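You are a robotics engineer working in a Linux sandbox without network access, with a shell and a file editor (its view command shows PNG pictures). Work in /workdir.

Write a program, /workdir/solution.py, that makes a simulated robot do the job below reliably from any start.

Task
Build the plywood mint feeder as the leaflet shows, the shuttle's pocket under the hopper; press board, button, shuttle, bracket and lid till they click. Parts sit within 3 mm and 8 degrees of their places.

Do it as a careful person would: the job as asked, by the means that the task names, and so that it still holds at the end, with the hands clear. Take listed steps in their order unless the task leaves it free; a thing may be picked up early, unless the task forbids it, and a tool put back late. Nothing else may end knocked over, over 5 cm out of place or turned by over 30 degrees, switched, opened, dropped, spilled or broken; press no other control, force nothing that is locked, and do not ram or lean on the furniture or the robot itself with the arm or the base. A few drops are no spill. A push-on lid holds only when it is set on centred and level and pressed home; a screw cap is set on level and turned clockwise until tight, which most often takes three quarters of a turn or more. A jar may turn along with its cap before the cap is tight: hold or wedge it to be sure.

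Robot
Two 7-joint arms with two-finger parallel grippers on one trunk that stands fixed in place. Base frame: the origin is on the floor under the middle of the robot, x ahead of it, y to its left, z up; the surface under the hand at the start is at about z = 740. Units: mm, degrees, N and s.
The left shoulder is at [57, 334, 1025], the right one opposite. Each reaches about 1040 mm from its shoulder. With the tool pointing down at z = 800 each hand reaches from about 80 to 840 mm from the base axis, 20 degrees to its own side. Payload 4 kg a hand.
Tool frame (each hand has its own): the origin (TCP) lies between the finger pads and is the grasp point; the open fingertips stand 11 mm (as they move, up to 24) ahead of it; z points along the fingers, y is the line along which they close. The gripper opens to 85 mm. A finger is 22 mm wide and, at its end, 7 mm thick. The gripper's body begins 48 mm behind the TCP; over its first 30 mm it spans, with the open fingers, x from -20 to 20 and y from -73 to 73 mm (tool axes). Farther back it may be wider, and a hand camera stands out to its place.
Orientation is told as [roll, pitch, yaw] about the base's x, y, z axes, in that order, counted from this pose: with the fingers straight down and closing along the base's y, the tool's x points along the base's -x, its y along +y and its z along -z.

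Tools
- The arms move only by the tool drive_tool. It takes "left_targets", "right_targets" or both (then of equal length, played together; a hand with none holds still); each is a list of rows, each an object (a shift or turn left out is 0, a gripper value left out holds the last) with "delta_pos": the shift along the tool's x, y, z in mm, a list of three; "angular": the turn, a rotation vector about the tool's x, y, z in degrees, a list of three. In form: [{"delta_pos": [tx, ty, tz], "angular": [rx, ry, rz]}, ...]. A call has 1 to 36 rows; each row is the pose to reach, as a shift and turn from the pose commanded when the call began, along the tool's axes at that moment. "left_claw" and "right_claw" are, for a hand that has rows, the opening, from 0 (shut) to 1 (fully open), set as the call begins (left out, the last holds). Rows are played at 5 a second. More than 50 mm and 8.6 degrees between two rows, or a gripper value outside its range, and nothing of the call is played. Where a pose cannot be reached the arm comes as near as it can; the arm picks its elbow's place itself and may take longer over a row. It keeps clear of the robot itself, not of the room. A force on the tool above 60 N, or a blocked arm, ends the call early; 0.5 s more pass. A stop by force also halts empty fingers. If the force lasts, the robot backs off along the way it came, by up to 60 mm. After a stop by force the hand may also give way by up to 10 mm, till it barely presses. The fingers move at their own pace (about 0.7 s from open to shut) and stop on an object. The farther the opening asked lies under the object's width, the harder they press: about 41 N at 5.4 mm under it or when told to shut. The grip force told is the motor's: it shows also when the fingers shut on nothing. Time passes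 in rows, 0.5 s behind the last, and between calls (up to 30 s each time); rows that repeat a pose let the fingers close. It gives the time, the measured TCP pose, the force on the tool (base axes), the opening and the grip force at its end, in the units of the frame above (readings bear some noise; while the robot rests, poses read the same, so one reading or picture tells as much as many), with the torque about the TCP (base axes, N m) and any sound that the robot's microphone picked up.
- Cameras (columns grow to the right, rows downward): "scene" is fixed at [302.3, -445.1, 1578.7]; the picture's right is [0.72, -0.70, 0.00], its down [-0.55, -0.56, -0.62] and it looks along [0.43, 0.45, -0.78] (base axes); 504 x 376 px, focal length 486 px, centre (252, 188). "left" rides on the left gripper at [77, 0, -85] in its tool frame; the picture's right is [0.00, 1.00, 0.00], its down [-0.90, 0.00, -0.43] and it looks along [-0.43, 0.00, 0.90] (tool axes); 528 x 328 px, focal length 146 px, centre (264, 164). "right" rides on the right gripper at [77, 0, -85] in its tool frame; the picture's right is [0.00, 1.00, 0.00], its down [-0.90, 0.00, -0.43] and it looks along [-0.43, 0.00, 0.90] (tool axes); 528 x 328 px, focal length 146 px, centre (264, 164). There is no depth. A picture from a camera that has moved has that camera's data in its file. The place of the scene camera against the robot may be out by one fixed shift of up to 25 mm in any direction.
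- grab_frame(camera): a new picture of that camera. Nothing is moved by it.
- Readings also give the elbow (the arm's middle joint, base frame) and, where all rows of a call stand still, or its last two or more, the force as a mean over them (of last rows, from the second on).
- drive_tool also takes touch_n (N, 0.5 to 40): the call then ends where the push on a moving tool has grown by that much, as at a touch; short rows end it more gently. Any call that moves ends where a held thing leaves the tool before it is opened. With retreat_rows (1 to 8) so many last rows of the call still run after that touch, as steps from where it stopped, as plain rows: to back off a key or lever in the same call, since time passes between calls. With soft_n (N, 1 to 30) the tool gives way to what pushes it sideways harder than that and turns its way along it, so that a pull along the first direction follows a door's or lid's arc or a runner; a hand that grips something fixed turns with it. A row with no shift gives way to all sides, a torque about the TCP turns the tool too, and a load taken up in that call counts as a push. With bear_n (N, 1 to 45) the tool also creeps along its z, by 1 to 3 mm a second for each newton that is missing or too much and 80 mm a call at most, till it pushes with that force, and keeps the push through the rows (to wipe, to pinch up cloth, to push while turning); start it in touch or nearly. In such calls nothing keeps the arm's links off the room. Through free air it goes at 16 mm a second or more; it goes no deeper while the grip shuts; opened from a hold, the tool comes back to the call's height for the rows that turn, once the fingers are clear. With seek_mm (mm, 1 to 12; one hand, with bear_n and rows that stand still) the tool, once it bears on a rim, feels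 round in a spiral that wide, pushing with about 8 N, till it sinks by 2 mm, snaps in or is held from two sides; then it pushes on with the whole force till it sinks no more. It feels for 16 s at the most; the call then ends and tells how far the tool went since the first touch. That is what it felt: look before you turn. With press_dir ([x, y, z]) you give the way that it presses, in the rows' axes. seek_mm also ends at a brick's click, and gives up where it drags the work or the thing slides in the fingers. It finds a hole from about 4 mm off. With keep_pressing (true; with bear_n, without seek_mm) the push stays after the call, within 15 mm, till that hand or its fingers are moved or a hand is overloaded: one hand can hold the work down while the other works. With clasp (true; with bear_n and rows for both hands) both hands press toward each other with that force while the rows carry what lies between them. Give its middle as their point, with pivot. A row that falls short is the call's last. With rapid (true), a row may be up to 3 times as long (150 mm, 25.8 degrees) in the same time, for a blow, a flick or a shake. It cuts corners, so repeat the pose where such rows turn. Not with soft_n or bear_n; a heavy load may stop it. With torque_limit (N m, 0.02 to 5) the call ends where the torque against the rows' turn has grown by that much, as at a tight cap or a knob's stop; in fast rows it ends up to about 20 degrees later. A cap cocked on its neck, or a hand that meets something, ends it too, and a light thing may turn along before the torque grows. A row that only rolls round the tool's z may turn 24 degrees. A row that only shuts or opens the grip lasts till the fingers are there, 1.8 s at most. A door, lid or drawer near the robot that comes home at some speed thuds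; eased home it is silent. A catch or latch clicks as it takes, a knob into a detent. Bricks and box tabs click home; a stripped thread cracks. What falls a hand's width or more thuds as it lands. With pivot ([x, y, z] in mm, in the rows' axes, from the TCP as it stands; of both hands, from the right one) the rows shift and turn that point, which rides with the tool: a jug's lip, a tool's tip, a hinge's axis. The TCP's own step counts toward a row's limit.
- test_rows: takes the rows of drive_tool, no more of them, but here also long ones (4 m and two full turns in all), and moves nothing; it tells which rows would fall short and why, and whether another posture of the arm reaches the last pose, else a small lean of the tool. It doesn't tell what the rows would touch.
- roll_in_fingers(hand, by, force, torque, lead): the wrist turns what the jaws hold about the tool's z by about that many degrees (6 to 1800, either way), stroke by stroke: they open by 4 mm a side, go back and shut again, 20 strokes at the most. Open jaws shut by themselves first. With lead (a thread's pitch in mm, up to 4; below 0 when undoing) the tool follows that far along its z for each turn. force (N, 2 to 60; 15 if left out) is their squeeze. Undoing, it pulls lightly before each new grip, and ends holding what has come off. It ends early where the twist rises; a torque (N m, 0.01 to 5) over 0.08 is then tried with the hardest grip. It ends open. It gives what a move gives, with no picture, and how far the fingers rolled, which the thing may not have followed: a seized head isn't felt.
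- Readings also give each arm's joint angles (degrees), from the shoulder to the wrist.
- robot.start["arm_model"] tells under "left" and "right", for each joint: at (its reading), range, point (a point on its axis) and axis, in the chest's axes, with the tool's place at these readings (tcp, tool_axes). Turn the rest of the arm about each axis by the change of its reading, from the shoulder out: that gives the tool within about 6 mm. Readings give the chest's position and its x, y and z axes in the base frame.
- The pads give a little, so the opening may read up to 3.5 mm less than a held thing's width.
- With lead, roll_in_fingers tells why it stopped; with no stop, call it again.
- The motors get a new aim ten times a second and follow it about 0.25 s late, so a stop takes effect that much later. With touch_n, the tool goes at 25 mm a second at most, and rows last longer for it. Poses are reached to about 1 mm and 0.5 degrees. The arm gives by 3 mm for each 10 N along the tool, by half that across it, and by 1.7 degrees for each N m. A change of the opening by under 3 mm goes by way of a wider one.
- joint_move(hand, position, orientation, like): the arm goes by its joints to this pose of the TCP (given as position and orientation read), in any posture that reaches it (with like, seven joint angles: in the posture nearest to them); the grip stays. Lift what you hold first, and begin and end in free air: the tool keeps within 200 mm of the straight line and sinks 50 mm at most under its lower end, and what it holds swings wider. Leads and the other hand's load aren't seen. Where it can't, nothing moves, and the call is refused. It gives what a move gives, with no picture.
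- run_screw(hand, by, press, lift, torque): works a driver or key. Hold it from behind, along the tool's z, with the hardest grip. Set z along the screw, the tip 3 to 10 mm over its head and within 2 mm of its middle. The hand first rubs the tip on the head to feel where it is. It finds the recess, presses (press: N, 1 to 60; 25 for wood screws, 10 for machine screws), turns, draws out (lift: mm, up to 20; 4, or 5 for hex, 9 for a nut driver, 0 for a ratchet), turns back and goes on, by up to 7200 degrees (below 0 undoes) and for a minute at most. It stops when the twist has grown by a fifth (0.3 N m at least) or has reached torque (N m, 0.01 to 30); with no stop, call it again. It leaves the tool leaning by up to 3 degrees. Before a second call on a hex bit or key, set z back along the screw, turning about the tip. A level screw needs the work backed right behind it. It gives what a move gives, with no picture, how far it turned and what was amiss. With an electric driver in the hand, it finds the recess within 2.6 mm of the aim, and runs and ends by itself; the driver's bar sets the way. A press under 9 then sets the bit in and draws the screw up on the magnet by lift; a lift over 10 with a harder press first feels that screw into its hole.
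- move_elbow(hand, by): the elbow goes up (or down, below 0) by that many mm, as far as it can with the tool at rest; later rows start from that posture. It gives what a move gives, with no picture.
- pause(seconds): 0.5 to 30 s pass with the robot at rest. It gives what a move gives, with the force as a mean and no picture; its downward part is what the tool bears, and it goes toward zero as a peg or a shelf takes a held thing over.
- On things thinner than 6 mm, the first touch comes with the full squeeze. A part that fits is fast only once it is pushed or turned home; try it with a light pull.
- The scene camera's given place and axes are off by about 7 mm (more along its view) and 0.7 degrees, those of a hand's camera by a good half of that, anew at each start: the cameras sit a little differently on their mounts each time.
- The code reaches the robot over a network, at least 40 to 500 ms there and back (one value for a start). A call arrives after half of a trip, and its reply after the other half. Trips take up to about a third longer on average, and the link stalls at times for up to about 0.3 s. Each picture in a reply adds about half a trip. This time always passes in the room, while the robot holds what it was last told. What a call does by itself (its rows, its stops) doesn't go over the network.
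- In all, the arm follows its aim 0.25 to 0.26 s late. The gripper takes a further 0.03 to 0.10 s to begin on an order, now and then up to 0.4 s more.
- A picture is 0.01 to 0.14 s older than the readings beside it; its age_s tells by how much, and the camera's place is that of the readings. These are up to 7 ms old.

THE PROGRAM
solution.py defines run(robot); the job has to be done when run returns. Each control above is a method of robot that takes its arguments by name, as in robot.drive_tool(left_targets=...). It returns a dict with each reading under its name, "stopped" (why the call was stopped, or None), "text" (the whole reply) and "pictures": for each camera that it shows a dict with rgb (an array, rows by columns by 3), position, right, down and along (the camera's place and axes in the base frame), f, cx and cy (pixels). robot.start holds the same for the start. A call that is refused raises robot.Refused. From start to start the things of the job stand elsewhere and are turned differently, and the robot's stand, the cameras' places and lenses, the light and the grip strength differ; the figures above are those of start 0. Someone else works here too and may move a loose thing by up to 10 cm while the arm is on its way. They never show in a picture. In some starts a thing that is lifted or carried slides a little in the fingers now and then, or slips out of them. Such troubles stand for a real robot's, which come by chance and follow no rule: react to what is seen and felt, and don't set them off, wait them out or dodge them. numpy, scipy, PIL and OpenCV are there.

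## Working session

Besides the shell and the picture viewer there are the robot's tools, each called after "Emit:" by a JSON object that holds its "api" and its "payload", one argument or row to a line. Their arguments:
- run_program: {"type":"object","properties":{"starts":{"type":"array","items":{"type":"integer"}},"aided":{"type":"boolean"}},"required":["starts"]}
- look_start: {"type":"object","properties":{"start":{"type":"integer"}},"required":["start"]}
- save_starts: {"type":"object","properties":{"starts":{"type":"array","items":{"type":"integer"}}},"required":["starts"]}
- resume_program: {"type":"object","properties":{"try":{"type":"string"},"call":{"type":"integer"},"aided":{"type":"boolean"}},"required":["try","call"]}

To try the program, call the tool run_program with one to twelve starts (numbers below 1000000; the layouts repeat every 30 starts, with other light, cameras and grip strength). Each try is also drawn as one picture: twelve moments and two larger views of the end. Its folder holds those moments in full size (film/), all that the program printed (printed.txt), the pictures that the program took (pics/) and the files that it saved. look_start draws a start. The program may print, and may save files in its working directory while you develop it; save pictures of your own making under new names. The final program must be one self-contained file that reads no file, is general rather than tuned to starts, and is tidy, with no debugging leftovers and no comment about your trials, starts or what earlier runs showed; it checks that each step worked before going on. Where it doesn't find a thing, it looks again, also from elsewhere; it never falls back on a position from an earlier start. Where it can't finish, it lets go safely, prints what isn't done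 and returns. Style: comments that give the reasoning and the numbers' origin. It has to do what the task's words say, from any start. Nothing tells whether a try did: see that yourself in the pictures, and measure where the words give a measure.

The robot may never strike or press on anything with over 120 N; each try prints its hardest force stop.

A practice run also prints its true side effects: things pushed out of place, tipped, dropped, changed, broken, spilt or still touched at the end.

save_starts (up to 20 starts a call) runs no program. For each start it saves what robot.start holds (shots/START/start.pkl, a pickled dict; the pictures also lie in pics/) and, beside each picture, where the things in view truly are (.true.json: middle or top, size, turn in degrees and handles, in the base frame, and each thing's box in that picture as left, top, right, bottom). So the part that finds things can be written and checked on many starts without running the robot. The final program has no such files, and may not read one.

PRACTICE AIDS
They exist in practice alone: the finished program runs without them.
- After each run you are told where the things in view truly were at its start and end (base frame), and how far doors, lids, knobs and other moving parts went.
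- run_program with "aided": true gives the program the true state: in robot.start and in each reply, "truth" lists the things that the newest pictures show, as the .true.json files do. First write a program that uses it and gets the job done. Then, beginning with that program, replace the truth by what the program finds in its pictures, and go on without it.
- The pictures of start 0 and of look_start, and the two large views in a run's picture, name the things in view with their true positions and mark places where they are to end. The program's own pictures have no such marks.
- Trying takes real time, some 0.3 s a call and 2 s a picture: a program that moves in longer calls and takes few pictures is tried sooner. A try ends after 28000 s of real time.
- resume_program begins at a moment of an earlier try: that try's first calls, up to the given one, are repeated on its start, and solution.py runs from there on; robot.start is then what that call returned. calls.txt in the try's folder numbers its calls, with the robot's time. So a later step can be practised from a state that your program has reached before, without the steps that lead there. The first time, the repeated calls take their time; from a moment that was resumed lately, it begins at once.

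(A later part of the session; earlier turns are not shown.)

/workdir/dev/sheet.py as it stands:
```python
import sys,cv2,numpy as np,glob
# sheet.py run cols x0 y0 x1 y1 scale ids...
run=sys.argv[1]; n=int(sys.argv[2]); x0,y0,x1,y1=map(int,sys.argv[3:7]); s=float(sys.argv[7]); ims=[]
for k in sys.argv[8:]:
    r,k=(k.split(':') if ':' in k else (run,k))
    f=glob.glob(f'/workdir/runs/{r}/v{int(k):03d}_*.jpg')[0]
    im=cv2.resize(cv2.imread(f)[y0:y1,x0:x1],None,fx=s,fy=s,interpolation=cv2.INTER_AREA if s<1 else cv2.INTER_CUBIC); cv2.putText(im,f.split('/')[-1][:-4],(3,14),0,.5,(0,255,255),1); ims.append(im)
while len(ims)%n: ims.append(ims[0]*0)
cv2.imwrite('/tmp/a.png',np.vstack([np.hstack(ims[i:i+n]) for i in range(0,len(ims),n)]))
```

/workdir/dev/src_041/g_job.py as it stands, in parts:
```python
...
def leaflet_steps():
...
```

```bash
cd /workdir && cat /tmp/chk.py | cut -c1-200 | head -40; echo ----; cat /tmp/sheet.py; ls runs/041_start708 runs/041_start708/film; ls runs/041_start708/pics | tail -8
```

```text
import numpy as np, sys
sys.path.insert(0,'/workdir')
import solution as S
ends = {
20:"base 380 -1 769 -90; cup 403 30 770 -133; wall 414 75 783 -90; wall 414 -77 783 -90; deck 414 0 820 -90; tube 410 -22 870 -6; board 344 38 764 -90; button 344 -53 768 -138; shuttle 428 -20 829 -90
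21:"base 375 31 769 4; cup 342 50 770 128; wall 296 59 783 -176; wall 448 70 783 -176; deck 372 65 820 5; tube 394 61 870 -67; board 339 -8 764 5; button 429 -1 768 -61; shuttle 391 81 829 5; bracket 
22:"base 481 140 769 -150; cup 519 136 770 160; wall 564 149 783 -150; wall 432 73 783 -150; deck 498 111 820 -150; tube 477 103 870 -5; board 496 191 764 -150; button 418 145 768 -103; shuttle 488 89
23:"base 560 0 769 -90; cup 582 31 770 -13; wall 594 76 783 -90; deck 594 0 820 -90; tube 591 -21 870 -146; board 524 39 764 -90; button 523 -52 768 172; shuttle 608 -20 829 -89; bracket 591 -35 829 -
24:"base 498 -60 769 -150; servo 520 -109 807 -150; cup 536 -64 770 -166; wall 581 -52 783 -150; wall 449 -128 783 -150; deck 515 -90 820 -150; tube 494 -97 870 -6; board 514 -10 764 -150; button 435 
25:"base 601 -1 769 60; cup 567 -16 770 -17; wall 534 -50 783 -120; wall 611 82 783 -120; deck 573 16 820 60; tube 587 34 870 109; board 613 -53 764 59; button 659 26 768 57; shuttle 570 40 829 60; br
26:"base 421 0 769 -90; servo 474 -5 807 -90; cup 444 31 770 -165; wall 455 76 783 -90; wall 455 -76 783 -90; deck 455 0 820 -90; tube 452 -22 870 -147; board 385 39 764 -90; button 385 -52 768 4; shu
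27:"base 582 -19 769 90; servo 529 -14 807 90; cup 560 -50 770 -53; wall 548 -95 783 -90; wall 548 57 783 -90; board 618 -58 764 90; button 618 33 768 -60; shuttle 534 1 829 91; lid 553 3 910 112",
28:"base 581 -41 769 90; servo 528 -35 807 90; cup 559 -72 770 -165; wall 547 -117 783 -90; wall 547 35 783 -90; tube 552 -19 870 11; board 617 -79 764 90; button 617 11 768 40; shuttle 533 -21 829 91
29:"base 441 -118 769 -30; cup 425 -84 770 135; wall 392 -51 783 150; wall 524 -127 783 150; deck 458 -88 820 -30; tube 475 -103 870 -53; board 390 -130 764 -30; button 468 -176 768 1; shuttle 482 -86
steps=S.leaflet_steps()
for k,t in ends.items():
    it=[(p.split()[0],*map(float,p.split()[1:])) for p in t.split('; ')]
    B=S.shift(it[0][1],it[0][2],740)@S.turn(z=it[0][4]); worst=(0,''); wa=(0,''); seen=[]
    for n,x,y,z,a in it[1:]:
        c=[s for s in steps if s.kind.name==n]; l=S.apply(S.inv(B),[x,y,z]); seen.append(n)
        d=min(np.linalg.norm(l-S.apply(s.seat,s.kind.shape.centre)) for s in c); f=c[0].kind.folds
        an=abs(S.wrap((a-it[0][4])*f)/f) if f else 0
        worst=max(worst,(round(d,1),n)); wa=max(wa,(an,n))
    miss=[s.kind.name for s in steps]; [miss.remove(n) for n in seen]
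    print(k,'worst mm',worst,'worst deg',wa,'not listed',miss)
----
import glob, json, numpy as np, cv2
mid={20:(414,0),21:(372,65),22:(498,111),23:(594,0),24:(515,-90),25:(573,16),26:(455,0),27:(548,-19),28:(547,-41),29:(458,-88)}
tiles=[]
for k,(x,y) in mid.items():
    fs=sorted(glob.glob(f'runs/033_start{k}/pics/*.png'))[-3:]
    for f in fs:
        j=json.load(open(f[:-4]+'.json')); im=cv2.imread(f)
        d=np.array([x,y,830])-j['position']; z=d@j['along']
        u=j['cx']+j['f']*(d@j['right'])/z; v=j['cy']+j['f']*(d@j['down'])/z
        t=cv2.resize(cv2.getRectSubPix(im,(170,170),(float(u),float(v))),(300,300),interpolation=cv2.INTER_CUBIC)
        cv2.putText(t,str(k),(5,22),0,0.7,(0,255,255),2); tiles.append(t)
cv2.imwrite('/tmp/ends033.png',np.vstack([np.hstack(tiles[i:i+6]) for i in range(0,30,6)]))
runs/041_start708:
calls.txt
film
film.png
pics
printed.txt
solution.py

runs/041_start708/film:
00_0s.png
01_28s.png
02_54s.png
03_113s.png
04_141s.png
05_179s.png
06_213s.png
07_269s.png
08_338s.png
09_422s.png
10_526s.png
11_624s.png
348_right.json
348_right.png
370_right.json
370_right.png
372_right.json
372_right.png
374_right.json
374_right.png
```

View /workdir/runs/041_start708/film.png

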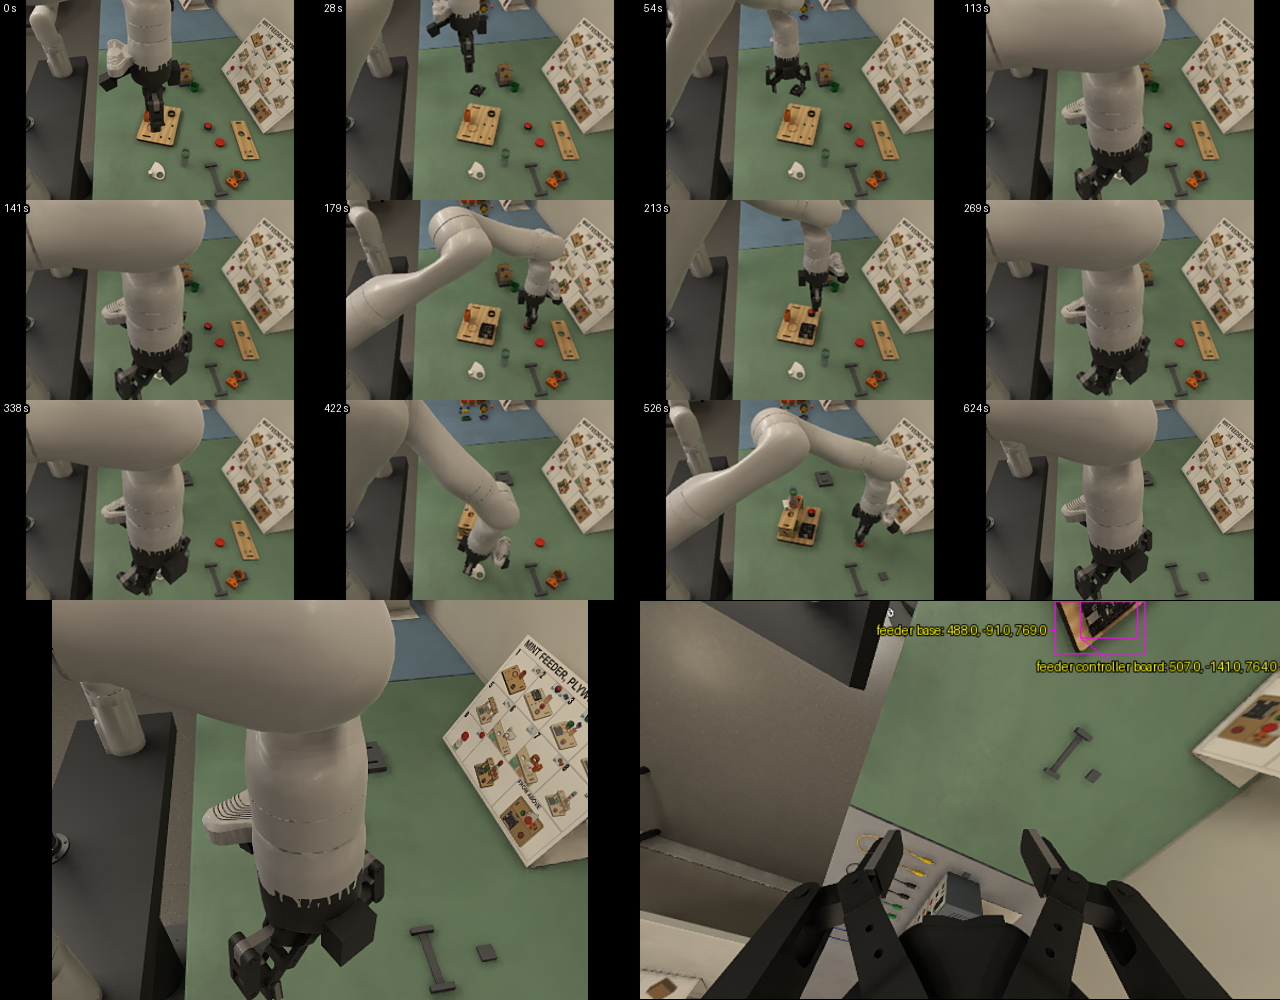

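```bash
cd /workdir && python3 - <<'EOF'
s=open('/tmp/chk.py').read()
a=s.index('ends = {'); b=s.index('steps=S.leaflet_steps()')
ends='''ends = {
700:"base 479 0 769 90; cup 458 -32 770 91; wall 446 76 783 -90; wall 445 -76 783 -90; deck 446 -1 820 90; tube 451 21 870 -49; board 515 -39 764 90; button 515 52 768 122; shuttle 432 20 829 90; bracket 450 35 829 90; lid 451 21 910 -39",
701:"base 381 40 769 -150; cup 419 37 770 -177; wall 464 49 783 -150; wall 332 -27 783 -150; deck 398 11 820 -150; tube 377 4 870 74; board 396 91 764 -150; button 318 45 768 148; shuttle 388 -11 829 -149; bracket 366 -3 829 -150; lid 377 4 910 169",
702:"base 361 -1 769 90; cup 339 -32 770 3; wall 327 -77 783 -90; wall 327 74 783 -90; deck 327 -2 820 90; tube 332 20 870 -117; board 397 -40 764 90; button 397 51 768 143; shuttle 313 18 829 90; bracket 331 34 829 90; lid 332 20 910 -166",
703:"base 582 1 769 91; cup 561 -30 770 44; wall 547 77 783 -89; wall 549 -75 783 -89; deck 548 0 820 91; tube 552 23 870 6; board 618 -37 764 91; button 617 54 768 -85; shuttle 533 21 829 94; bracket 552 36 829 91; lid 552 23 910 160",
704:"base 440 119 769 0; cup 410 141 770 151; wall 364 152 783 -180; wall 516 153 783 -180; deck 440 152 820 0; tube 462 148 870 12; board 401 83 764 0; button 492 83 768 26; shuttle 460 167 829 1; bracket 476 148 829 0; lid 462 148 910 35",
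705:"base 413 80 769 30; cup 375 84 770 -102; wall 330 72 783 -150; wall 462 147 783 -150; deck 396 110 820 30; tube 417 117 870 63; board 397 29 764 30; button 476 74 768 7; shuttle 406 132 829 30; bracket 429 124 829 30; lid 417 117 910 -122",
706:"base 519 -80 769 -150; servo 541 -129 807 -150; cup 557 -84 770 80; wall 602 -72 783 -150; wall 471 -148 783 -150; deck 537 -110 820 -150; tube 515 -117 870 -108; board 535 -30 764 -150; button 456 -75 768 -4; shuttle 526 -131 829 -150; bracket 504 -124 829 -149; lid 515 -117 910 128",
707:"base 399 0 769 -91; cup 422 31 770 -88; wall 434 76 783 -91; deck 434 0 820 -91; tube 430 -22 870 -3; board 364 39 764 -91; button 363 -52 768 179; shuttle 446 -20 829 -95; bracket 430 -35 829 -92; lid 430 -22 910 33",
708:"base 488 -91 769 67; servo 442 -66 807 68; cup 457 -112 770 141; wall 428 -149 783 -112; wall 486 -8 783 -112; board 507 -141 764 67; button 542 -57 768 -82; shuttle 452 -55 829 68",
709:"base 539 -61 769 60; servo 497 -30 807 60; cup 506 -77 770 -179; wall 472 -110 783 -120; wall 549 21 783 -120; deck 511 -44 820 60; tube 526 -27 870 129; board 551 -113 764 60; button 597 -35 768 -83; shuttle 509 -20 829 59; bracket 532 -16 829 60; lid 526 -27 910 85",
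}
'''
open('/tmp/chk41.py','w').write(s[:a]+ends+s[b:])
t=open('/tmp/sheet.py').read()
a=t.index('mid={'); b=t.index('tiles=[]')
t=t[:a]+"mid={700:(446,-1),701:(398,11),702:(327,-2),703:(548,0),704:(440,152),705:(396,110),706:(537,-110),707:(434,0),708:(457,-78),709:(511,-44)}\n"+t[b:]
open('/tmp/sheet41.py','w').write(t.replace('033','041'))
EOF
python3 /tmp/chk41.py; python3 /tmp/sheet41.py
```

```text
700 worst mm (np.float64(2.3), 'lid') worst deg (0.0, 'wall') not listed ['servo']
701 worst mm (np.float64(1.5), 'button') worst deg (1.0, 'shuttle') not listed ['servo']
702 worst mm (np.float64(1.5), 'lid') worst deg (0.0, 'wall') not listed ['servo']
703 worst mm (np.float64(1.9), 'shuttle') worst deg (3.0, 'shuttle') not listed ['servo']
704 worst mm (np.float64(1.5), 'button') worst deg (1.0, 'shuttle') not listed ['servo']
705 worst mm (np.float64(1.7), 'button') worst deg (0.0, 'wall') not listed ['servo']
706 worst mm (np.float64(1.5), 'button') worst deg (1.0, 'bracket') not listed []
707 worst mm (np.float64(1.9), 'button') worst deg (4.0, 'shuttle') not listed ['servo', 'wall']
708 worst mm (np.float64(1.7), 'wall') worst deg (1.0, 'wall') not listed ['deck', 'bracket', 'tube', 'lid']
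709 worst mm (np.float64(2.1), 'lid') worst deg (1.0, 'shuttle') not listed []
```

View /tmp/ends041.png

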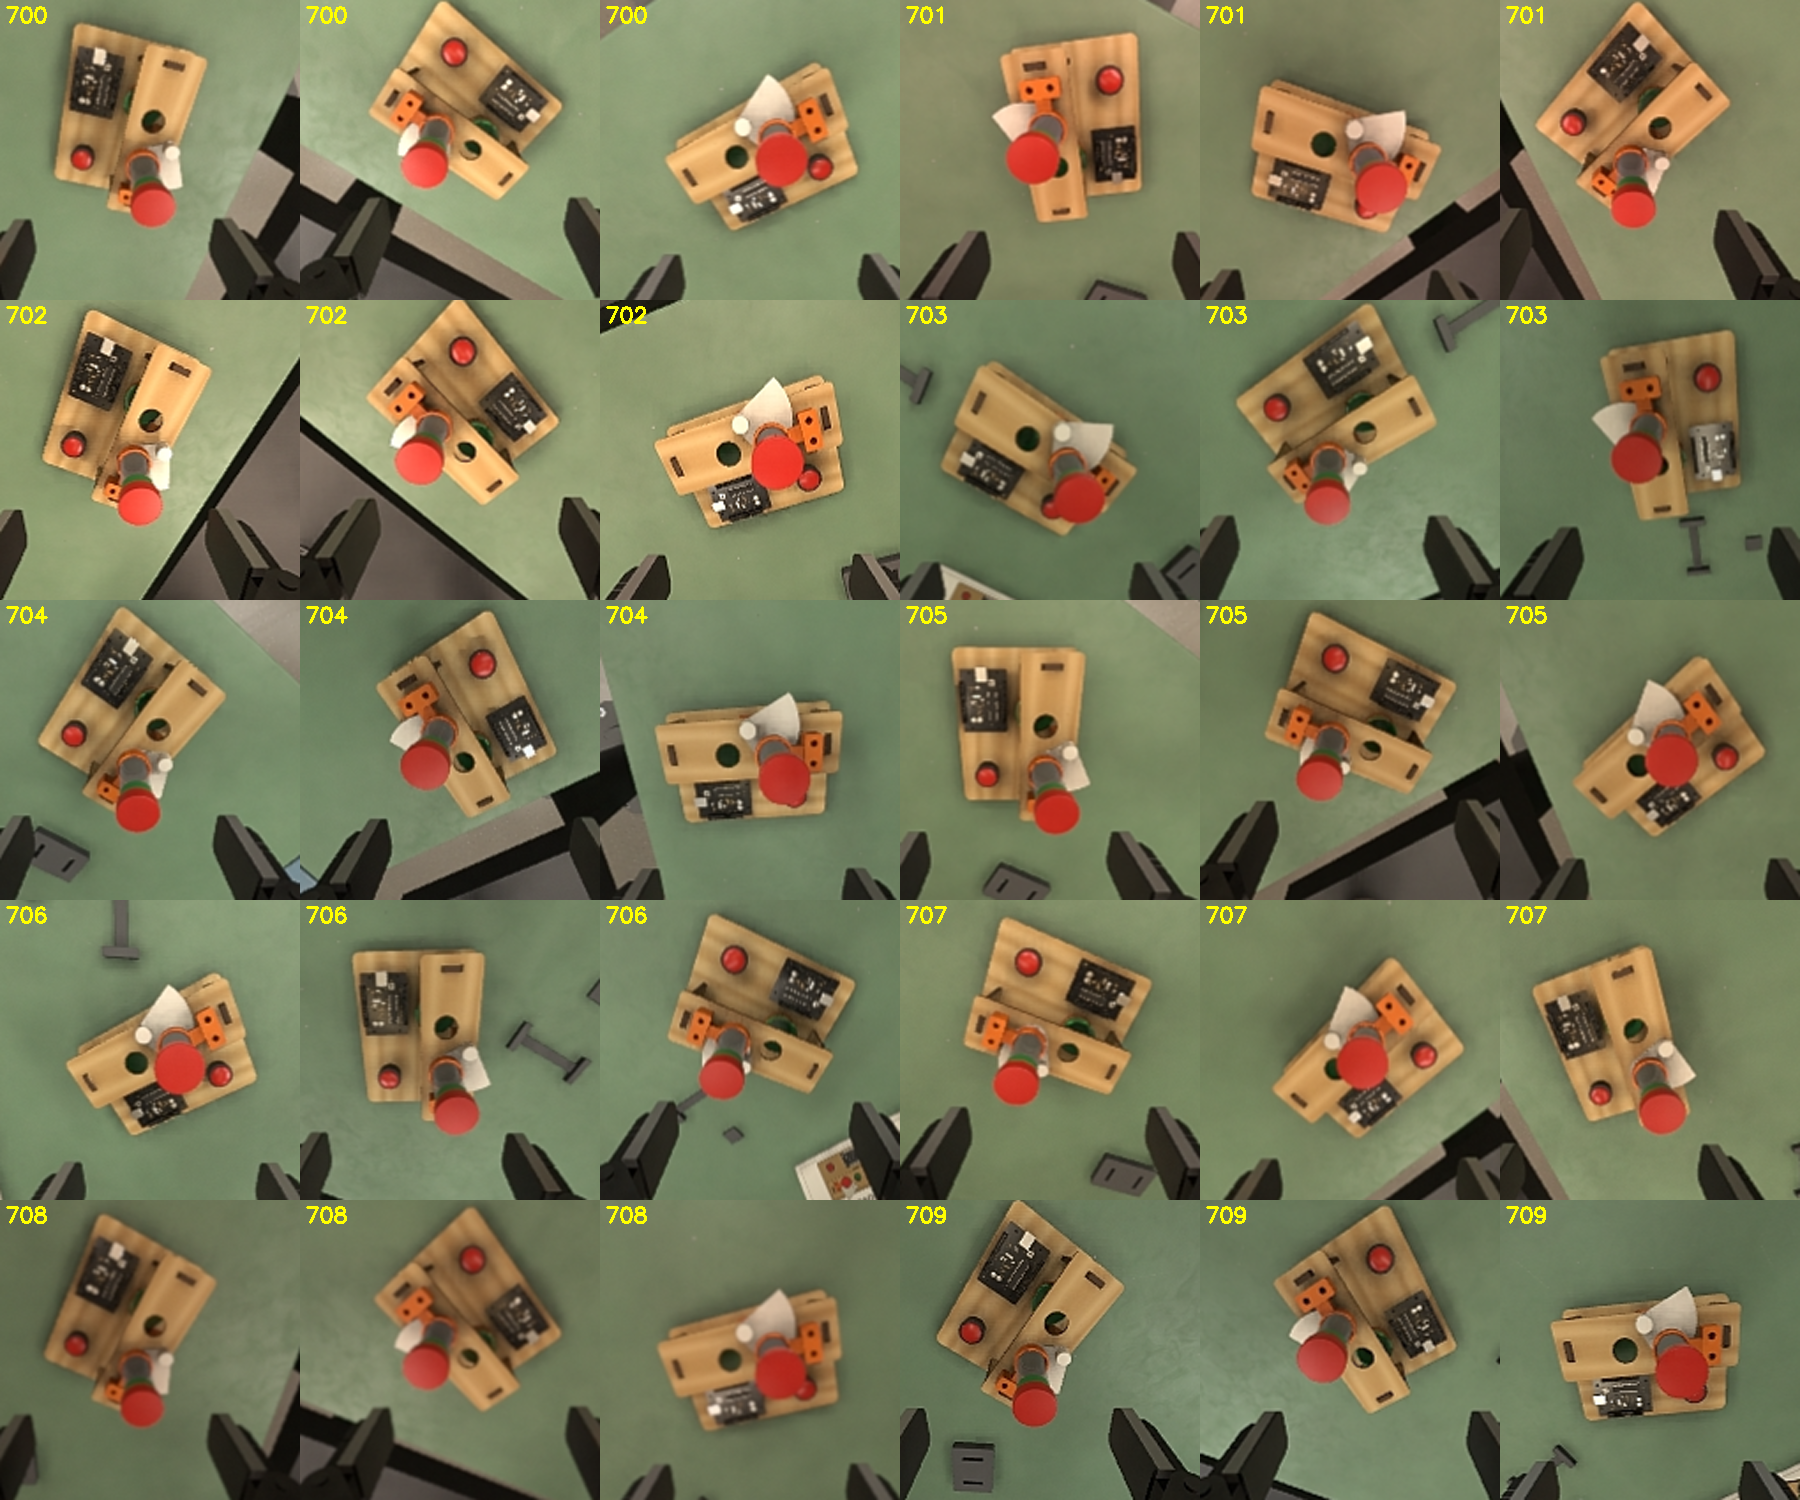

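```bash
cd /workdir && md5sum solution.py dev/final_041.py && grep -n -i -E "\b(trial|run [0-9]|start [0-9]+|earlier run|debug|todo|truth|aided|tuned)\b" solution.py; grep -n "print(" solution.py; grep -n -E "^import|^from|open\(|np\.load|imread|imwrite" solution.py
```

```text
8a6252647ea9e2deb5b1d5193c41856d  solution.py
8a6252647ea9e2deb5b1d5193c41856d  dev/final_041.py
2419:                print(f"Trying again: {trouble}.")
2461:            print("Not put in: " + ", ".join(step.kind.name for step in self.undone) + ".")
2463:            print("All parts are in their places, but not every click was heard.")
2465:            print("The feeder is built.")
2476:        print(f"Giving up: {trouble}.")
11:import collections
12:import contextlib
13:import functools
14:import itertools
15:import math
17:import cv2
18:import numpy as np
19:from scipy import ndimage
20:from scipy.spatial import ConvexHull
21:from scipy.spatial.transform import Rotation
```

Emit:
{"api": "run_program", "payload": {
  "starts": [810,811,812,813,814,815,816,817,818,819]
}}

```text
start 810: the program ran to its end; ended at 852 s after 441 calls; force stops 0; side effects: none; picture: runs/042_start810/film.png
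truly, at the start (base frame, mm): feeder base middle [692.0, 16.0, 769.0], turned -82.0 degrees; micro servo middle [888.0, -114.0, 757.0], turned -129.0 degrees; catch cup middle [410.0, 101.0, 755.0], turned 102.0 degrees; feeder wall middle [700.0, 295.0, 783.0], turned -90.0 degrees; feeder wall middle [700.0, 240.0, 783.0], turned -90.0 degrees; feeder deck middle [745.0, -349.0, 747.0], turned -180.0 degrees; hopper tube middle [744.0, 198.0, 782.0], turned 66.0 degrees; feeder controller board middle [783.0, 336.0, 745.0], turned -111.0 degrees; feed button middle [533.0, 66.0, 751.0], turned -129.0 degrees; mint shuttle middle [747.0, -162.0, 749.0], turned -60.0 degrees; hopper bracket middle [551.0, -184.0, 748.0], turned -60.0 degrees; hopper lid middle [909.0, -202.0, 746.0], turned 130.0 degrees
truly, at the end (base frame, mm): feeder base middle [519.0, -61.0, 769.0], turned 0.0 degrees; catch cup middle [489.0, -38.0, 770.0], turned 87.0 degrees; feeder wall middle [443.0, -26.0, 783.0], turned 180.0 degrees; feeder wall middle [596.0, -26.0, 783.0], turned -180.0 degrees; feeder deck middle [520.0, -26.0, 820.0], turned 0.0 degrees; hopper tube middle [542.0, -31.0, 870.0], turned 26.0 degrees; feeder controller board middle [481.0, -97.0, 764.0], turned 0.0 degrees; feed button middle [571.0, -97.0, 768.0], turned -145.0 degrees; mint shuttle middle [539.0, -13.0, 829.0], turned -1.0 degrees; hopper bracket middle [555.0, -31.0, 829.0], turned 0.0 degrees; hopper lid middle [542.0, -31.0, 910.0], turned 115.0 degrees; yellow banana plug middle [542.0, -695.0, 746.0], turned -90.0 degrees
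Trying again: the base is not where it was.
Trying again: the part left the fingers.
Trying again: the part left the fingers.
The feeder is built.

start 811: the program ran to its end; ended at 1957 s after 815 calls; force stops 0; side effects: none; picture: runs/042_start811/film.png
truly, at the start (base frame, mm): feeder base middle [569.0, -86.0, 769.0], turned -84.0 degrees; micro servo middle [726.0, -34.0, 757.0], turned 125.0 degrees; catch cup middle [397.0, -78.0, 755.0], turned 73.0 degrees; feeder wall middle [600.0, 195.0, 783.0], turned -90.0 degrees; feeder wall middle [600.0, 140.0, 783.0], turned -90.0 degrees; feeder deck middle [605.0, -398.0, 758.0], turned 97.0 degrees; hopper tube middle [747.0, 37.0, 782.0], turned 40.0 degrees; feeder controller board middle [613.0, 74.0, 745.0], turned -28.0 degrees; feed button middle [744.0, -96.0, 751.0], turned -95.0 degrees; mint shuttle middle [737.0, -174.0, 749.0], turned 37.0 degrees; hopper bracket middle [563.0, -258.0, 748.0], turned 175.0 degrees; hopper lid middle [442.0, -298.0, 746.0], turned 83.0 degrees
truly, at the end (base frame, mm): feeder base middle [533.0, -21.0, 769.0], turned 72.0 degrees; catch cup middle [502.0, -45.0, 770.0], turned -137.0 degrees; feeder wall middle [524.0, 61.0, 783.0], turned -108.0 degrees; feeder wall middle [477.0, -83.0, 783.0], turned 72.0 degrees; feeder deck middle [501.0, -12.0, 820.0], turned 72.0 degrees; hopper tube middle [512.0, 8.0, 870.0], turned 24.0 degrees; feeder controller board middle [611.0, -132.0, 745.0], turned 117.0 degrees; feed button middle [583.0, 17.0, 768.0], turned 6.0 degrees; mint shuttle middle [493.0, 12.0, 829.0], turned 72.0 degrees; hopper bracket middle [516.0, 21.0, 829.0], turned 73.0 degrees; hopper lid middle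 [512.0, 8.0, 910.0], turned 110.0 degrees
Trying again: the part left the fingers.
Trying again: the base is not where it was.
Trying again: the wall is not between the pads as it should be.
Trying again: the wall is not where it was.
Trying again: the servo came out of place.
Trying again: the fingers did not close on the servo.
Trying again: the fingers did not close on the servo.
All parts are in their places, but not every click was heard.

start 812: the program ran to its end; ended at 642 s after 365 calls; force stops 0; side effects: none; picture: runs/042_start812/film.png
truly, at the start (base frame, mm): feeder base middle [625.0, 17.0, 769.0], turned -90.0 degrees; micro servo middle [476.0, 108.0, 757.0], turned 141.0 degrees; catch cup middle [452.0, 331.0, 755.0], turned -131.0 degrees; feeder wall middle [600.0, 345.0, 783.0], turned -90.0 degrees; feeder wall middle [600.0, 290.0, 783.0], turned -90.0 degrees; feeder deck middle [475.0, -288.0, 747.0], turned -160.0 degrees; hopper tube middle [685.0, 172.0, 782.0], turned 32.0 degrees; feeder controller board middle [463.0, 233.0, 745.0], turned -22.0 degrees; feed button middle [402.0, -112.0, 751.0], turned -168.0 degrees; mint shuttle middle [417.0, -20.0, 749.0], turned -16.0 degrees; hopper bracket middle [692.0, -308.0, 748.0], turned -62.0 degrees; hopper lid middle [655.0, -158.0, 746.0], turned 1.0 degrees; feeder leaflet middle [874.0, 87.0, 873.0], turned -82.0 degrees
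truly, at the end (base frame, mm): feeder base middle [540.0, -19.0, 769.0], turned -89.0 degrees; catch cup middle [562.0, 11.0, 770.0], turned -164.0 degrees; feeder wall middle [575.0, -95.0, 783.0], turned -90.0 degrees; feeder wall middle [574.0, 57.0, 783.0], turned -89.0 degrees; feeder deck middle [575.0, -19.0, 820.0], turned -90.0 degrees; hopper tube middle [571.0, -41.0, 870.0], turned -2.0 degrees; feeder controller board middle [504.0, 19.0, 764.0], turned -89.0 degrees; feed button middle [505.0, -72.0, 768.0], turned -166.0 degrees; mint shuttle middle [589.0, -39.0, 829.0], turned -89.0 degrees; hopper bracket middle [571.0, -54.0, 829.0], turned -89.0 degrees; hopper lid middle [571.0, -41.0, 910.0], turned 16.0 degrees; yellow banana plug middle [442.0, -645.0, 746.0], turned -90.0 degrees
The feeder is built.

start 813: the program ran to its end; ended at 715 s after 356 calls; force stops 0; side effects: none; picture: runs/042_start813/film.png
truly, at the start (base frame, mm): feeder base middle [694.0, -130.0, 769.0], turned 90.0 degrees; micro servo middle [572.0, -189.0, 757.0], turned 43.0 degrees; catch cup middle [462.0, -23.0, 755.0], turned -109.0 degrees; feeder wall middle [700.0, 195.0, 783.0], turned -90.0 degrees; feeder wall middle [700.0, 140.0, 783.0], turned -90.0 degrees; feeder deck middle [685.0, -406.0, 759.0], turned 96.0 degrees; hopper tube middle [804.0, -270.0, 782.0], turned 144.0 degrees; feeder controller board middle [732.0, 71.0, 745.0], turned 104.0 degrees; feed button middle [611.0, -316.0, 751.0], turned -158.0 degrees; mint shuttle middle [550.0, -3.0, 749.0], turned 168.0 degrees; hopper bracket middle [476.0, -149.0, 748.0], turned -101.0 degrees; hopper lid middle [811.0, 9.0, 746.0], turned -152.0 degrees
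truly, at the end (base frame, mm): feeder base middle [480.0, 141.0, 769.0], turned -180.0 degrees; catch cup middle [512.0, 120.0, 770.0], turned -94.0 degrees; feeder wall middle [556.0, 107.0, 783.0], turned -180.0 degrees; feeder wall middle [404.0, 107.0, 783.0], turned -180.0 degrees; feeder deck middle [481.0, 108.0, 820.0], turned -180.0 degrees; hopper tube middle [459.0, 112.0, 870.0], turned -171.0 degrees; feeder controller board middle [519.0, 177.0, 764.0], turned 180.0 degrees; feed button middle [428.0, 177.0, 768.0], turned -113.0 degrees; mint shuttle middle [461.0, 93.0, 829.0], turned -179.0 degrees; hopper bracket middle [445.0, 112.0, 829.0], turned 180.0 degrees; hopper lid middle [459.0, 112.0, 910.0], turned 178.0 degrees
Trying again: the cup is not where it was.
The feeder is built.

start 814: the program ran to its end; ended at 963 s after 422 calls; force stops 0; side effects: none; picture: runs/042_start814/film.png
truly, at the start (base frame, mm): feeder base middle [643.0, 30.0, 769.0], turned -93.0 degrees; micro servo middle [686.0, 410.0, 757.0], turned 17.0 degrees; catch cup middle [496.0, 134.0, 755.0], turned 17.0 degrees; feeder wall middle [650.0, 345.0, 783.0], turned -90.0 degrees; feeder wall middle [650.0, 290.0, 783.0], turned -90.0 degrees; feeder deck middle [630.0, -205.0, 759.0], turned -90.0 degrees; hopper tube middle [624.0, -342.0, 782.0], turned 149.0 degrees; feeder controller board middle [442.0, 37.0, 745.0], turned 24.0 degrees; feed button middle [488.0, -317.0, 751.0], turned -129.0 degrees; mint shuttle middle [436.0, -194.0, 749.0], turned 32.0 degrees; hopper bracket middle [807.0, -331.0, 748.0], turned 118.0 degrees; hopper lid middle [755.0, -136.0, 746.0], turned 75.0 degrees
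truly, at the end (base frame, mm): feeder base middle [560.0, -22.0, 769.0], turned -120.0 degrees; micro servo middle [603.0, -52.0, 807.0], turned -120.0 degrees; catch cup middle [594.0, -6.0, 770.0], turned 3.0 degrees; feeder wall middle [627.0, 28.0, 783.0], turned -120.0 degrees; feeder wall middle [552.0, -104.0, 783.0], turned -120.0 degrees; feeder deck middle [590.0, -38.0, 820.0], turned -120.0 degrees; hopper tube middle [575.0, -56.0, 870.0], turned -178.0 degrees; feeder controller board middle [548.0, 30.0, 764.0], turned -120.0 degrees; feed button middle [502.0, -49.0, 768.0], turned -100.0 degrees; mint shuttle middle [591.0, -62.0, 829.0], turned -120.0 degrees; hopper bracket middle [569.0, -67.0, 829.0], turned -120.0 degrees; hopper lid middle [575.0, -56.0, 910.0], turned 88.0 degrees; yellow banana plug middle [492.0, -645.0, 746.0], turned -90.0 degrees
Trying again: the part left the fingers.
Trying again: the deck is not where it was.
The feeder is built.

start 815: the program ran to its end; ended at 657 s after 310 calls; force stops 0; side effects: none; picture: runs/042_start815/film.png
truly, at the start (base frame, mm): feeder base middle [405.0, -81.0, 769.0], turned -172.0 degrees; micro servo middle [657.0, 149.0, 757.0], turned 91.0 degrees; catch cup middle [533.0, 77.0, 755.0], turned 64.0 degrees; feeder wall middle [600.0, 195.0, 783.0], turned -90.0 degrees; feeder wall middle [600.0, 140.0, 783.0], turned -90.0 degrees; feeder deck middle [633.0, -84.0, 747.0], turned -1.0 degrees; hopper tube middle [759.0, -370.0, 782.0], turned 25.0 degrees; feeder controller board middle [383.0, 86.0, 745.0], turned -127.0 degrees; feed button middle [642.0, -224.0, 751.0], turned 133.0 degrees; mint shuttle middle [395.0, -377.0, 749.0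], turned -20.0 degrees; hopper bracket middle [472.0, -238.0, 748.0], turned 38.0 degrees; hopper lid middle [332.0, -258.0, 746.0], turned -5.0 degrees
truly, at the end (base frame, mm): feeder base middle [406.0, -81.0, 769.0], turned -172.0 degrees; micro servo middle [407.0, -134.0, 807.0], turned -172.0 degrees; catch cup middle [440.0, -99.0, 770.0], turned 41.0 degrees; feeder wall middle [485.0, -105.0, 783.0], turned -172.0 degrees; feeder wall middle [335.0, -125.0, 783.0], turned -172.0 degrees; feeder deck middle [410.0, -115.0, 820.0], turned -172.0 degrees; feeder controller board middle [439.0, -40.0, 764.0], turned -172.0 degrees; feed button middle [349.0, -52.0, 768.0], turned 171.0 degrees; mint shuttle middle [392.0, -131.0, 829.0], turned -173.0 degrees; hopper bracket middle [375.0, -115.0, 829.0], turned -171.0 degrees; hopper lid middle [388.0, -113.0, 910.0], turned 19.0 degrees
The feeder is built.

start 816: the program ran to its end; ended at 669 s after 321 calls; force stops 0; side effects: none; picture: runs/042_start816/film.png
truly, at the start (base frame, mm): feeder base middle [643.0, -169.0, 769.0], turned -14.0 degrees; micro servo middle [781.0, 87.0, 757.0], turned -83.0 degrees; catch cup middle [705.0, 41.0, 755.0], turned -121.0 degrees; feeder wall middle [700.0, 195.0, 783.0], turned -90.0 degrees; feeder wall middle [700.0, 140.0, 783.0], turned -90.0 degrees; feeder deck middle [720.0, -468.0, 754.0], turned 105.0 degrees; hopper tube middle [813.0, -475.0, 782.0], turned 77.0 degrees; feeder controller board middle [576.0, 6.0, 745.0], turned 66.0 degrees; feed button middle [480.0, -83.0, 751.0], turned -16.0 degrees; mint shuttle middle [553.0, -414.0, 749.0], turned 125.0 degrees; hopper bracket middle [514.0,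 -313.0, 748.0], turned 59.0 degrees; hopper lid middle [471.0, -223.0, 746.0], turned -52.0 degrees; yellow banana plug middle [542.0, -795.0, 746.0], turned -90.0 degrees
truly, at the end (base frame, mm): feeder base middle [421.0, 38.0, 769.0], turned 0.0 degrees; catch cup middle [390.0, 60.0, 770.0], turned 179.0 degrees; feeder wall middle [345.0, 71.0, 783.0], turned -180.0 degrees; feeder wall middle [497.0, 72.0, 783.0], turned -180.0 degrees; feeder deck middle [421.0, 71.0, 820.0], turned 0.0 degrees; hopper tube middle [443.0, 67.0, 870.0], turned 140.0 degrees; feeder controller board middle [382.0, 1.0, 764.0], turned 0.0 degrees; feed button middle [473.0, 2.0, 768.0], turned -1.0 degrees; mint shuttle middle [441.0, 85.0, 829.0], turned 1.0 degrees; hopper bracket middle [456.0, 67.0, 829.0], turned 0.0 degrees; hopper lid middle [443.0, 67.0, 910.0], turned -18.0 degrees
Trying again: the base is not where it was.
The feeder is built.

start 817: the program ran to its end; ended at 533 s after 286 calls; force stops 0; side effects: none; picture: runs/042_start817/film.png
truly, at the start (base frame, mm): feeder base middle [578.0, 0.0, 769.0], turned -79.0 degrees; micro servo middle [581.0, 181.0, 757.0], turned 133.0 degrees; catch cup middle [730.0, 65.0, 755.0], turned -21.0 degrees; feeder wall middle [600.0, 295.0, 783.0], turned -90.0 degrees; feeder wall middle [600.0, 240.0, 783.0], turned -90.0 degrees; feeder deck middle [580.0, -255.0, 759.0], turned -90.0 degrees; hopper tube middle [440.0, 9.0, 782.0], turned -38.0 degrees; feeder controller board middle [401.0, 118.0, 745.0], turned -169.0 degrees; feed button middle [755.0, -78.0, 751.0], turned -62.0 degrees; mint shuttle middle [450.0, -275.0, 749.0], turned 177.0 degrees; hopper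 bracket middle [646.0, -232.0, 750.0], turned 103.0 degrees; hopper lid middle [731.0, -158.0, 746.0], turned 95.0 degrees
truly, at the end (base frame, mm): feeder base middle [578.0, 0.0, 769.0], turned -79.0 degrees; catch cup middle [594.0, 35.0, 770.0], turned -26.0 degrees; feeder wall middle [626.0, -68.0, 783.0], turned -79.0 degrees; feeder wall middle [598.0, 82.0, 783.0], turned -79.0 degrees; feeder deck middle [612.0, 7.0, 820.0], turned -79.0 degrees; hopper tube middle [613.0, -15.0, 870.0], turned -73.0 degrees; feeder controller board middle [535.0, 32.0, 764.0], turned -79.0 degrees; feed button middle [552.0, -57.0, 768.0], turned -7.0 degrees; mint shuttle middle [629.0, -10.0, 829.0], turned -79.0 degrees; hopper bracket middle [615.0, -28.0, 829.0], turned -80.0 degrees; hopper lid middle [613.0, -15.0, 910.0], turned 105.0 degrees; yellow banana plug middle [442.0, -695.0, 746.0], turned -90.0 degrees
The feeder is built.

start 818: the program ran to its end; ended at 666 s after 319 calls; force stops 0; side effects: none; picture: runs/042_start818/film.png
truly, at the start (base frame, mm): feeder base middle [657.0, -7.0, 769.0], turned 26.0 degrees; micro servo middle [396.0, -119.0, 757.0], turned -129.0 degrees; catch cup middle [695.0, 146.0, 755.0], turned -73.0 degrees; feeder wall middle [600.0, 345.0, 783.0], turned -90.0 degrees; feeder wall middle [600.0, 290.0, 783.0], turned -90.0 degrees; feeder deck middle [582.0, -280.0, 756.0], turned -91.0 degrees; hopper tube middle [479.0, -1.0, 782.0], turned -7.0 degrees; feeder controller board middle [481.0, 262.0, 745.0], turned 39.0 degrees; feed button middle [578.0, 154.0, 751.0], turned 112.0 degrees; mint shuttle middle [700.0, -263.0, 749.0], turned 15.0 degrees; hopper bracket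 middle [304.0, -161.0, 748.0], turned -36.0 degrees; hopper lid middle [459.0, 98.0, 746.0], turned 49.0 degrees; feeder leaflet middle [906.0, 122.0, 873.0], turned -89.0 degrees
truly, at the end (base frame, mm): feeder base middle [364.0, 138.0, 769.0], turned -119.0 degrees; catch cup middle [399.0, 155.0, 770.0], turned -88.0 degrees; feeder wall middle [357.0, 55.0, 783.0], turned -119.0 degrees; feeder wall middle [431.0, 188.0, 783.0], turned -119.0 degrees; feeder deck middle [394.0, 122.0, 820.0], turned -119.0 degrees; hopper tube middle [380.0, 105.0, 870.0], turned -5.0 degrees; feeder controller board middle [351.0, 190.0, 764.0], turned -119.0 degrees; feed button middle [307.0, 111.0, 768.0], turned 52.0 degrees; mint shuttle middle [396.0, 98.0, 829.0], turned -119.0 degrees; hopper bracket middle [373.0, 93.0, 829.0], turned -119.0 degrees; hopper lid middle [380.0, 105.0, 910.0], turned 69.0 degrees; yellow banana plug middle [442.0, -645.0, 746.0], turned -90.0 degrees
Trying again: the deck is not where it was.
The feeder is built.

start 819: the program ran to its end; ended at 686 s after 315 calls; force stops 0; side effects: none; picture: runs/042_start819/film.png
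truly, at the start (base frame, mm): feeder base middle [589.0, -99.0, 769.0], turned -96.0 degrees; micro servo middle [589.0, 57.0, 757.0], turned 100.0 degrees; catch cup middle [392.0, -20.0, 755.0], turned -151.0 degrees; feeder wall middle [650.0, 195.0, 783.0], turned -90.0 degrees; feeder wall middle [650.0, 140.0, 783.0], turned -90.0 degrees; feeder deck middle [618.0, -395.0, 759.0], turned -89.0 degrees; hopper tube middle [647.0, 50.0, 782.0], turned -88.0 degrees; feeder controller board middle [770.0, 10.0, 745.0], turned -6.0 degrees; feed button middle [673.0, -245.0, 751.0], turned 178.0 degrees; mint shuttle middle [845.0, -475.0, 749.0], turned -18.0 degrees; hopper bracket middle [472.0, -258.0, 748.0], turned -24.0 degrees; hopper lid middle [726.0, -309.0, 746.0], turned -30.0 degrees
truly, at the end (base frame, mm): feeder base middle [500.0, -40.0, 769.0], turned -90.0 degrees; catch cup middle [522.0, -10.0, 770.0], turned -136.0 degrees; feeder wall middle [534.0, 36.0, 783.0], turned -90.0 degrees; feeder wall middle [534.0, -116.0, 783.0], turned -90.0 degrees; feeder deck middle [534.0, -40.0, 820.0], turned -90.0 degrees; hopper tube middle [531.0, -62.0, 870.0], turned -104.0 degrees; feeder controller board middle [464.0, -2.0, 764.0], turned -90.0 degrees; feed button middle [464.0, -92.0, 768.0], turned -152.0 degrees; mint shuttle middle [548.0, -60.0, 829.0], turned -90.0 degrees; hopper bracket middle [531.0, -75.0, 829.0], turned -90.0 degrees; hopper lid middle [531.0, -62.0, 910.0], turned 2.0 degrees
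Trying again: the base is not where it was.
The feeder is built.
```

```bash
cd /workdir && md5sum solution.py && cat runs/042_start811/printed.txt && ls runs/042_start811/pics | wc -l && ls runs/042_start811/film
```

```text
8a6252647ea9e2deb5b1d5193c41856d  solution.py
Trying again: the part left the fingers.
Trying again: the base is not where it was.
Trying again: the wall is not between the pads as it should be.
Trying again: the wall is not where it was.
Trying again: the servo came out of place.
Trying again: the fingers did not close on the servo.
Trying again: the fingers did not close on the servo.
All parts are in their places, but not every click was heard.
372
00_0s.png
01_53s.png
02_124s.png
03_194s.png
04_275s.png
05_433s.png
06_600s.png
07_925s.png
08_1106s.png
09_1387s.png
10_1621s.png
11_1957s.png
```

View /workdir/runs/042_start811/film.png

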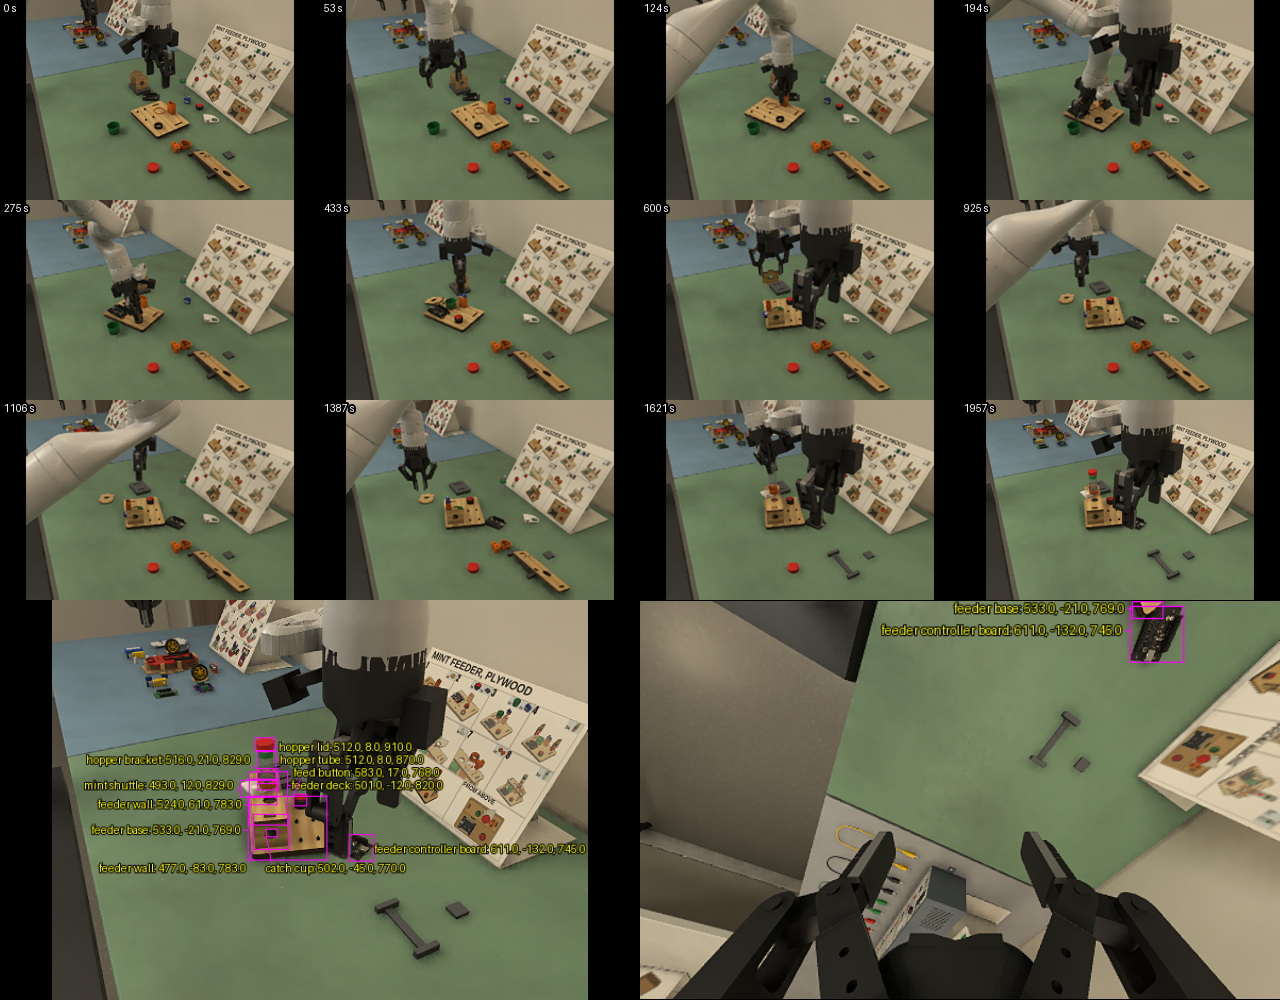

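```bash
cd /workdir && grep -h -E "inspect (board|button)" runs/0[234]*/log.txt | sed -E 's/.*inspect (\w+) ([0-9.]+) misfit ([0-9.]+) showing ([0-9]+)(.*)/\1 \2 \3 \4 \5/' | sort -k1,1 -k2,2n | awk '{c[$1]++; if (c[$1]<=14) print} END{for(k in c) print k,c[k]}'; grep -E "inspect (board|button) 0\.[01]" runs/0[234]*/log.txt | cut -c1-150 | head -30
python3 - <<'EOF'
import glob,cv2,numpy as np,re
calls=[l.split() for l in open('runs/042_start811/calls.txt') if l[0].isdigit()]
fs=sorted(glob.glob('runs/042_start811/pics/*.png'))
fs=[f for f in fs if '000_' not in f]
grabs=[float(c[1]) for c in calls if c[3]=='grab_frame']
print(len(fs),len(grabs))
sel=[(f,t) for f,t in zip(fs,grabs) if 290<t<640]
sel=sel[::max(1,len(sel)//24)][:28]
tiles=[]
for f,t in sel:
    im=cv2.resize(cv2.imread(f)[:,64:464],(400,328)); cv2.putText(im,f'{t:.0f}s {f.split("/")[-1]}',(4,16),0,0.55,(0,255,255),2); tiles.append(im)
while len(tiles)%5: tiles.append(tiles[0]*0)
cv2.imwrite('/tmp/a.png',np.vstack([np.hstack(tiles[i:i+5]) for i in range(0,len(tiles),5)]))
EOF
```

```text
board 0.30 0.27 502  <T [-0.4  0.   0.7] y0 t0/1>
board 0.42 0.43 148  <T [-0.6  0.4  0.9] y-2 t0/2>
board 0.43 0.45 248  <T [-0.4 -0.3 -0.4] y1 t0/3>
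board 0.45 0.43 270  <T [-0.1 -0.2 -1.2] y-0 t0/3>
board 0.54 0.46 500  <T [-0.8  1.2  1.1] y0 t0/2>
board 0.55 0.30 256  <T [-0.1 -0.4 -0.7] y0 t0/2>
board 0.55 0.38 498  <T [-0.5  0.5 -0.4] y-1 t0/2>
board 0.57 0.26 520  <T [ 0.5 -0.2  0.7] y-0 t0/2>
board 0.57 0.63 490  <T [-0.1  0.7  1.3] y-0 t0/3>
board 0.58 0.26 498  <T [-0.7 -0.   0.2] y-0 t0/1>
board 0.58 0.32 322  <T [-0.2 -0.2  0.9] y0 t0/1>
board 0.58 0.56 418  <T [-0.  -0.2  1.6] y0 t0/3>
board 0.59 0.15 337  <T [ 0.3 -0.   0.2] y-0 t0/1>
board 0.59 0.49 404  <T [ 0.8 -0.   1.4] y0 t0/2>
button 0.04 0.51 323  <T [-0.2 -1.   0.1] y0 t0/4>
button 0.06 0.30 316  <T [-0.  -0.3  0.7] y0 t0/2>
button 0.27 0.82 28  <T [ 1.   1.2 -0.4] y0 t0/3>
button 0.37 0.77 27  <T [-0.5  0.2 -0.8] y0 t0/4>
button 0.40 0.58 43  <T [-1.  -0.1  0. ] y0 t0/5>
button 0.58 0.17 334  <T [ 0.1 -0.4  1.4] y0 t0/1>
button 0.58 0.65 242  <T [-0.5 -0.2  0.8] y0 t0/5>
button 0.60 0.48 255  <T [-0.3  0.2  0.2] y0 t0/4>
button 0.60 0.68 336  <T [0.  0.6 0. ] y0 t0/5>
button 0.60 0.85 244  <T [ 0.7  0.5 -0.4] y0 t0/7>
button 0.60 1.01 260  <T [0.8 0.8 0.2] y0 t0/8>
button 0.61 0.14 335  <T [ 0.7 -0.3  1.7] y0 t0/1>
button 0.61 0.14 335  <T [ 0.8 -0.3  1.7] y0 t0/1>
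button 0.61 0.52 250  <T [ 0.1  0.7 -0.1] y0 t0/4>
board 252
button 226
runs/022_start2/log.txt:[634/341]   inspect button 0.04 misfit 0.51 showing 323 <T [-0.2 -1.   0.1] y0 t0/4>
runs/022_start2/log.txt:[738/365]   inspect button 0.06 misfit 0.30 showing 316 <T [-0.  -0.3  0.7] y0 t0/2>
183 183
```

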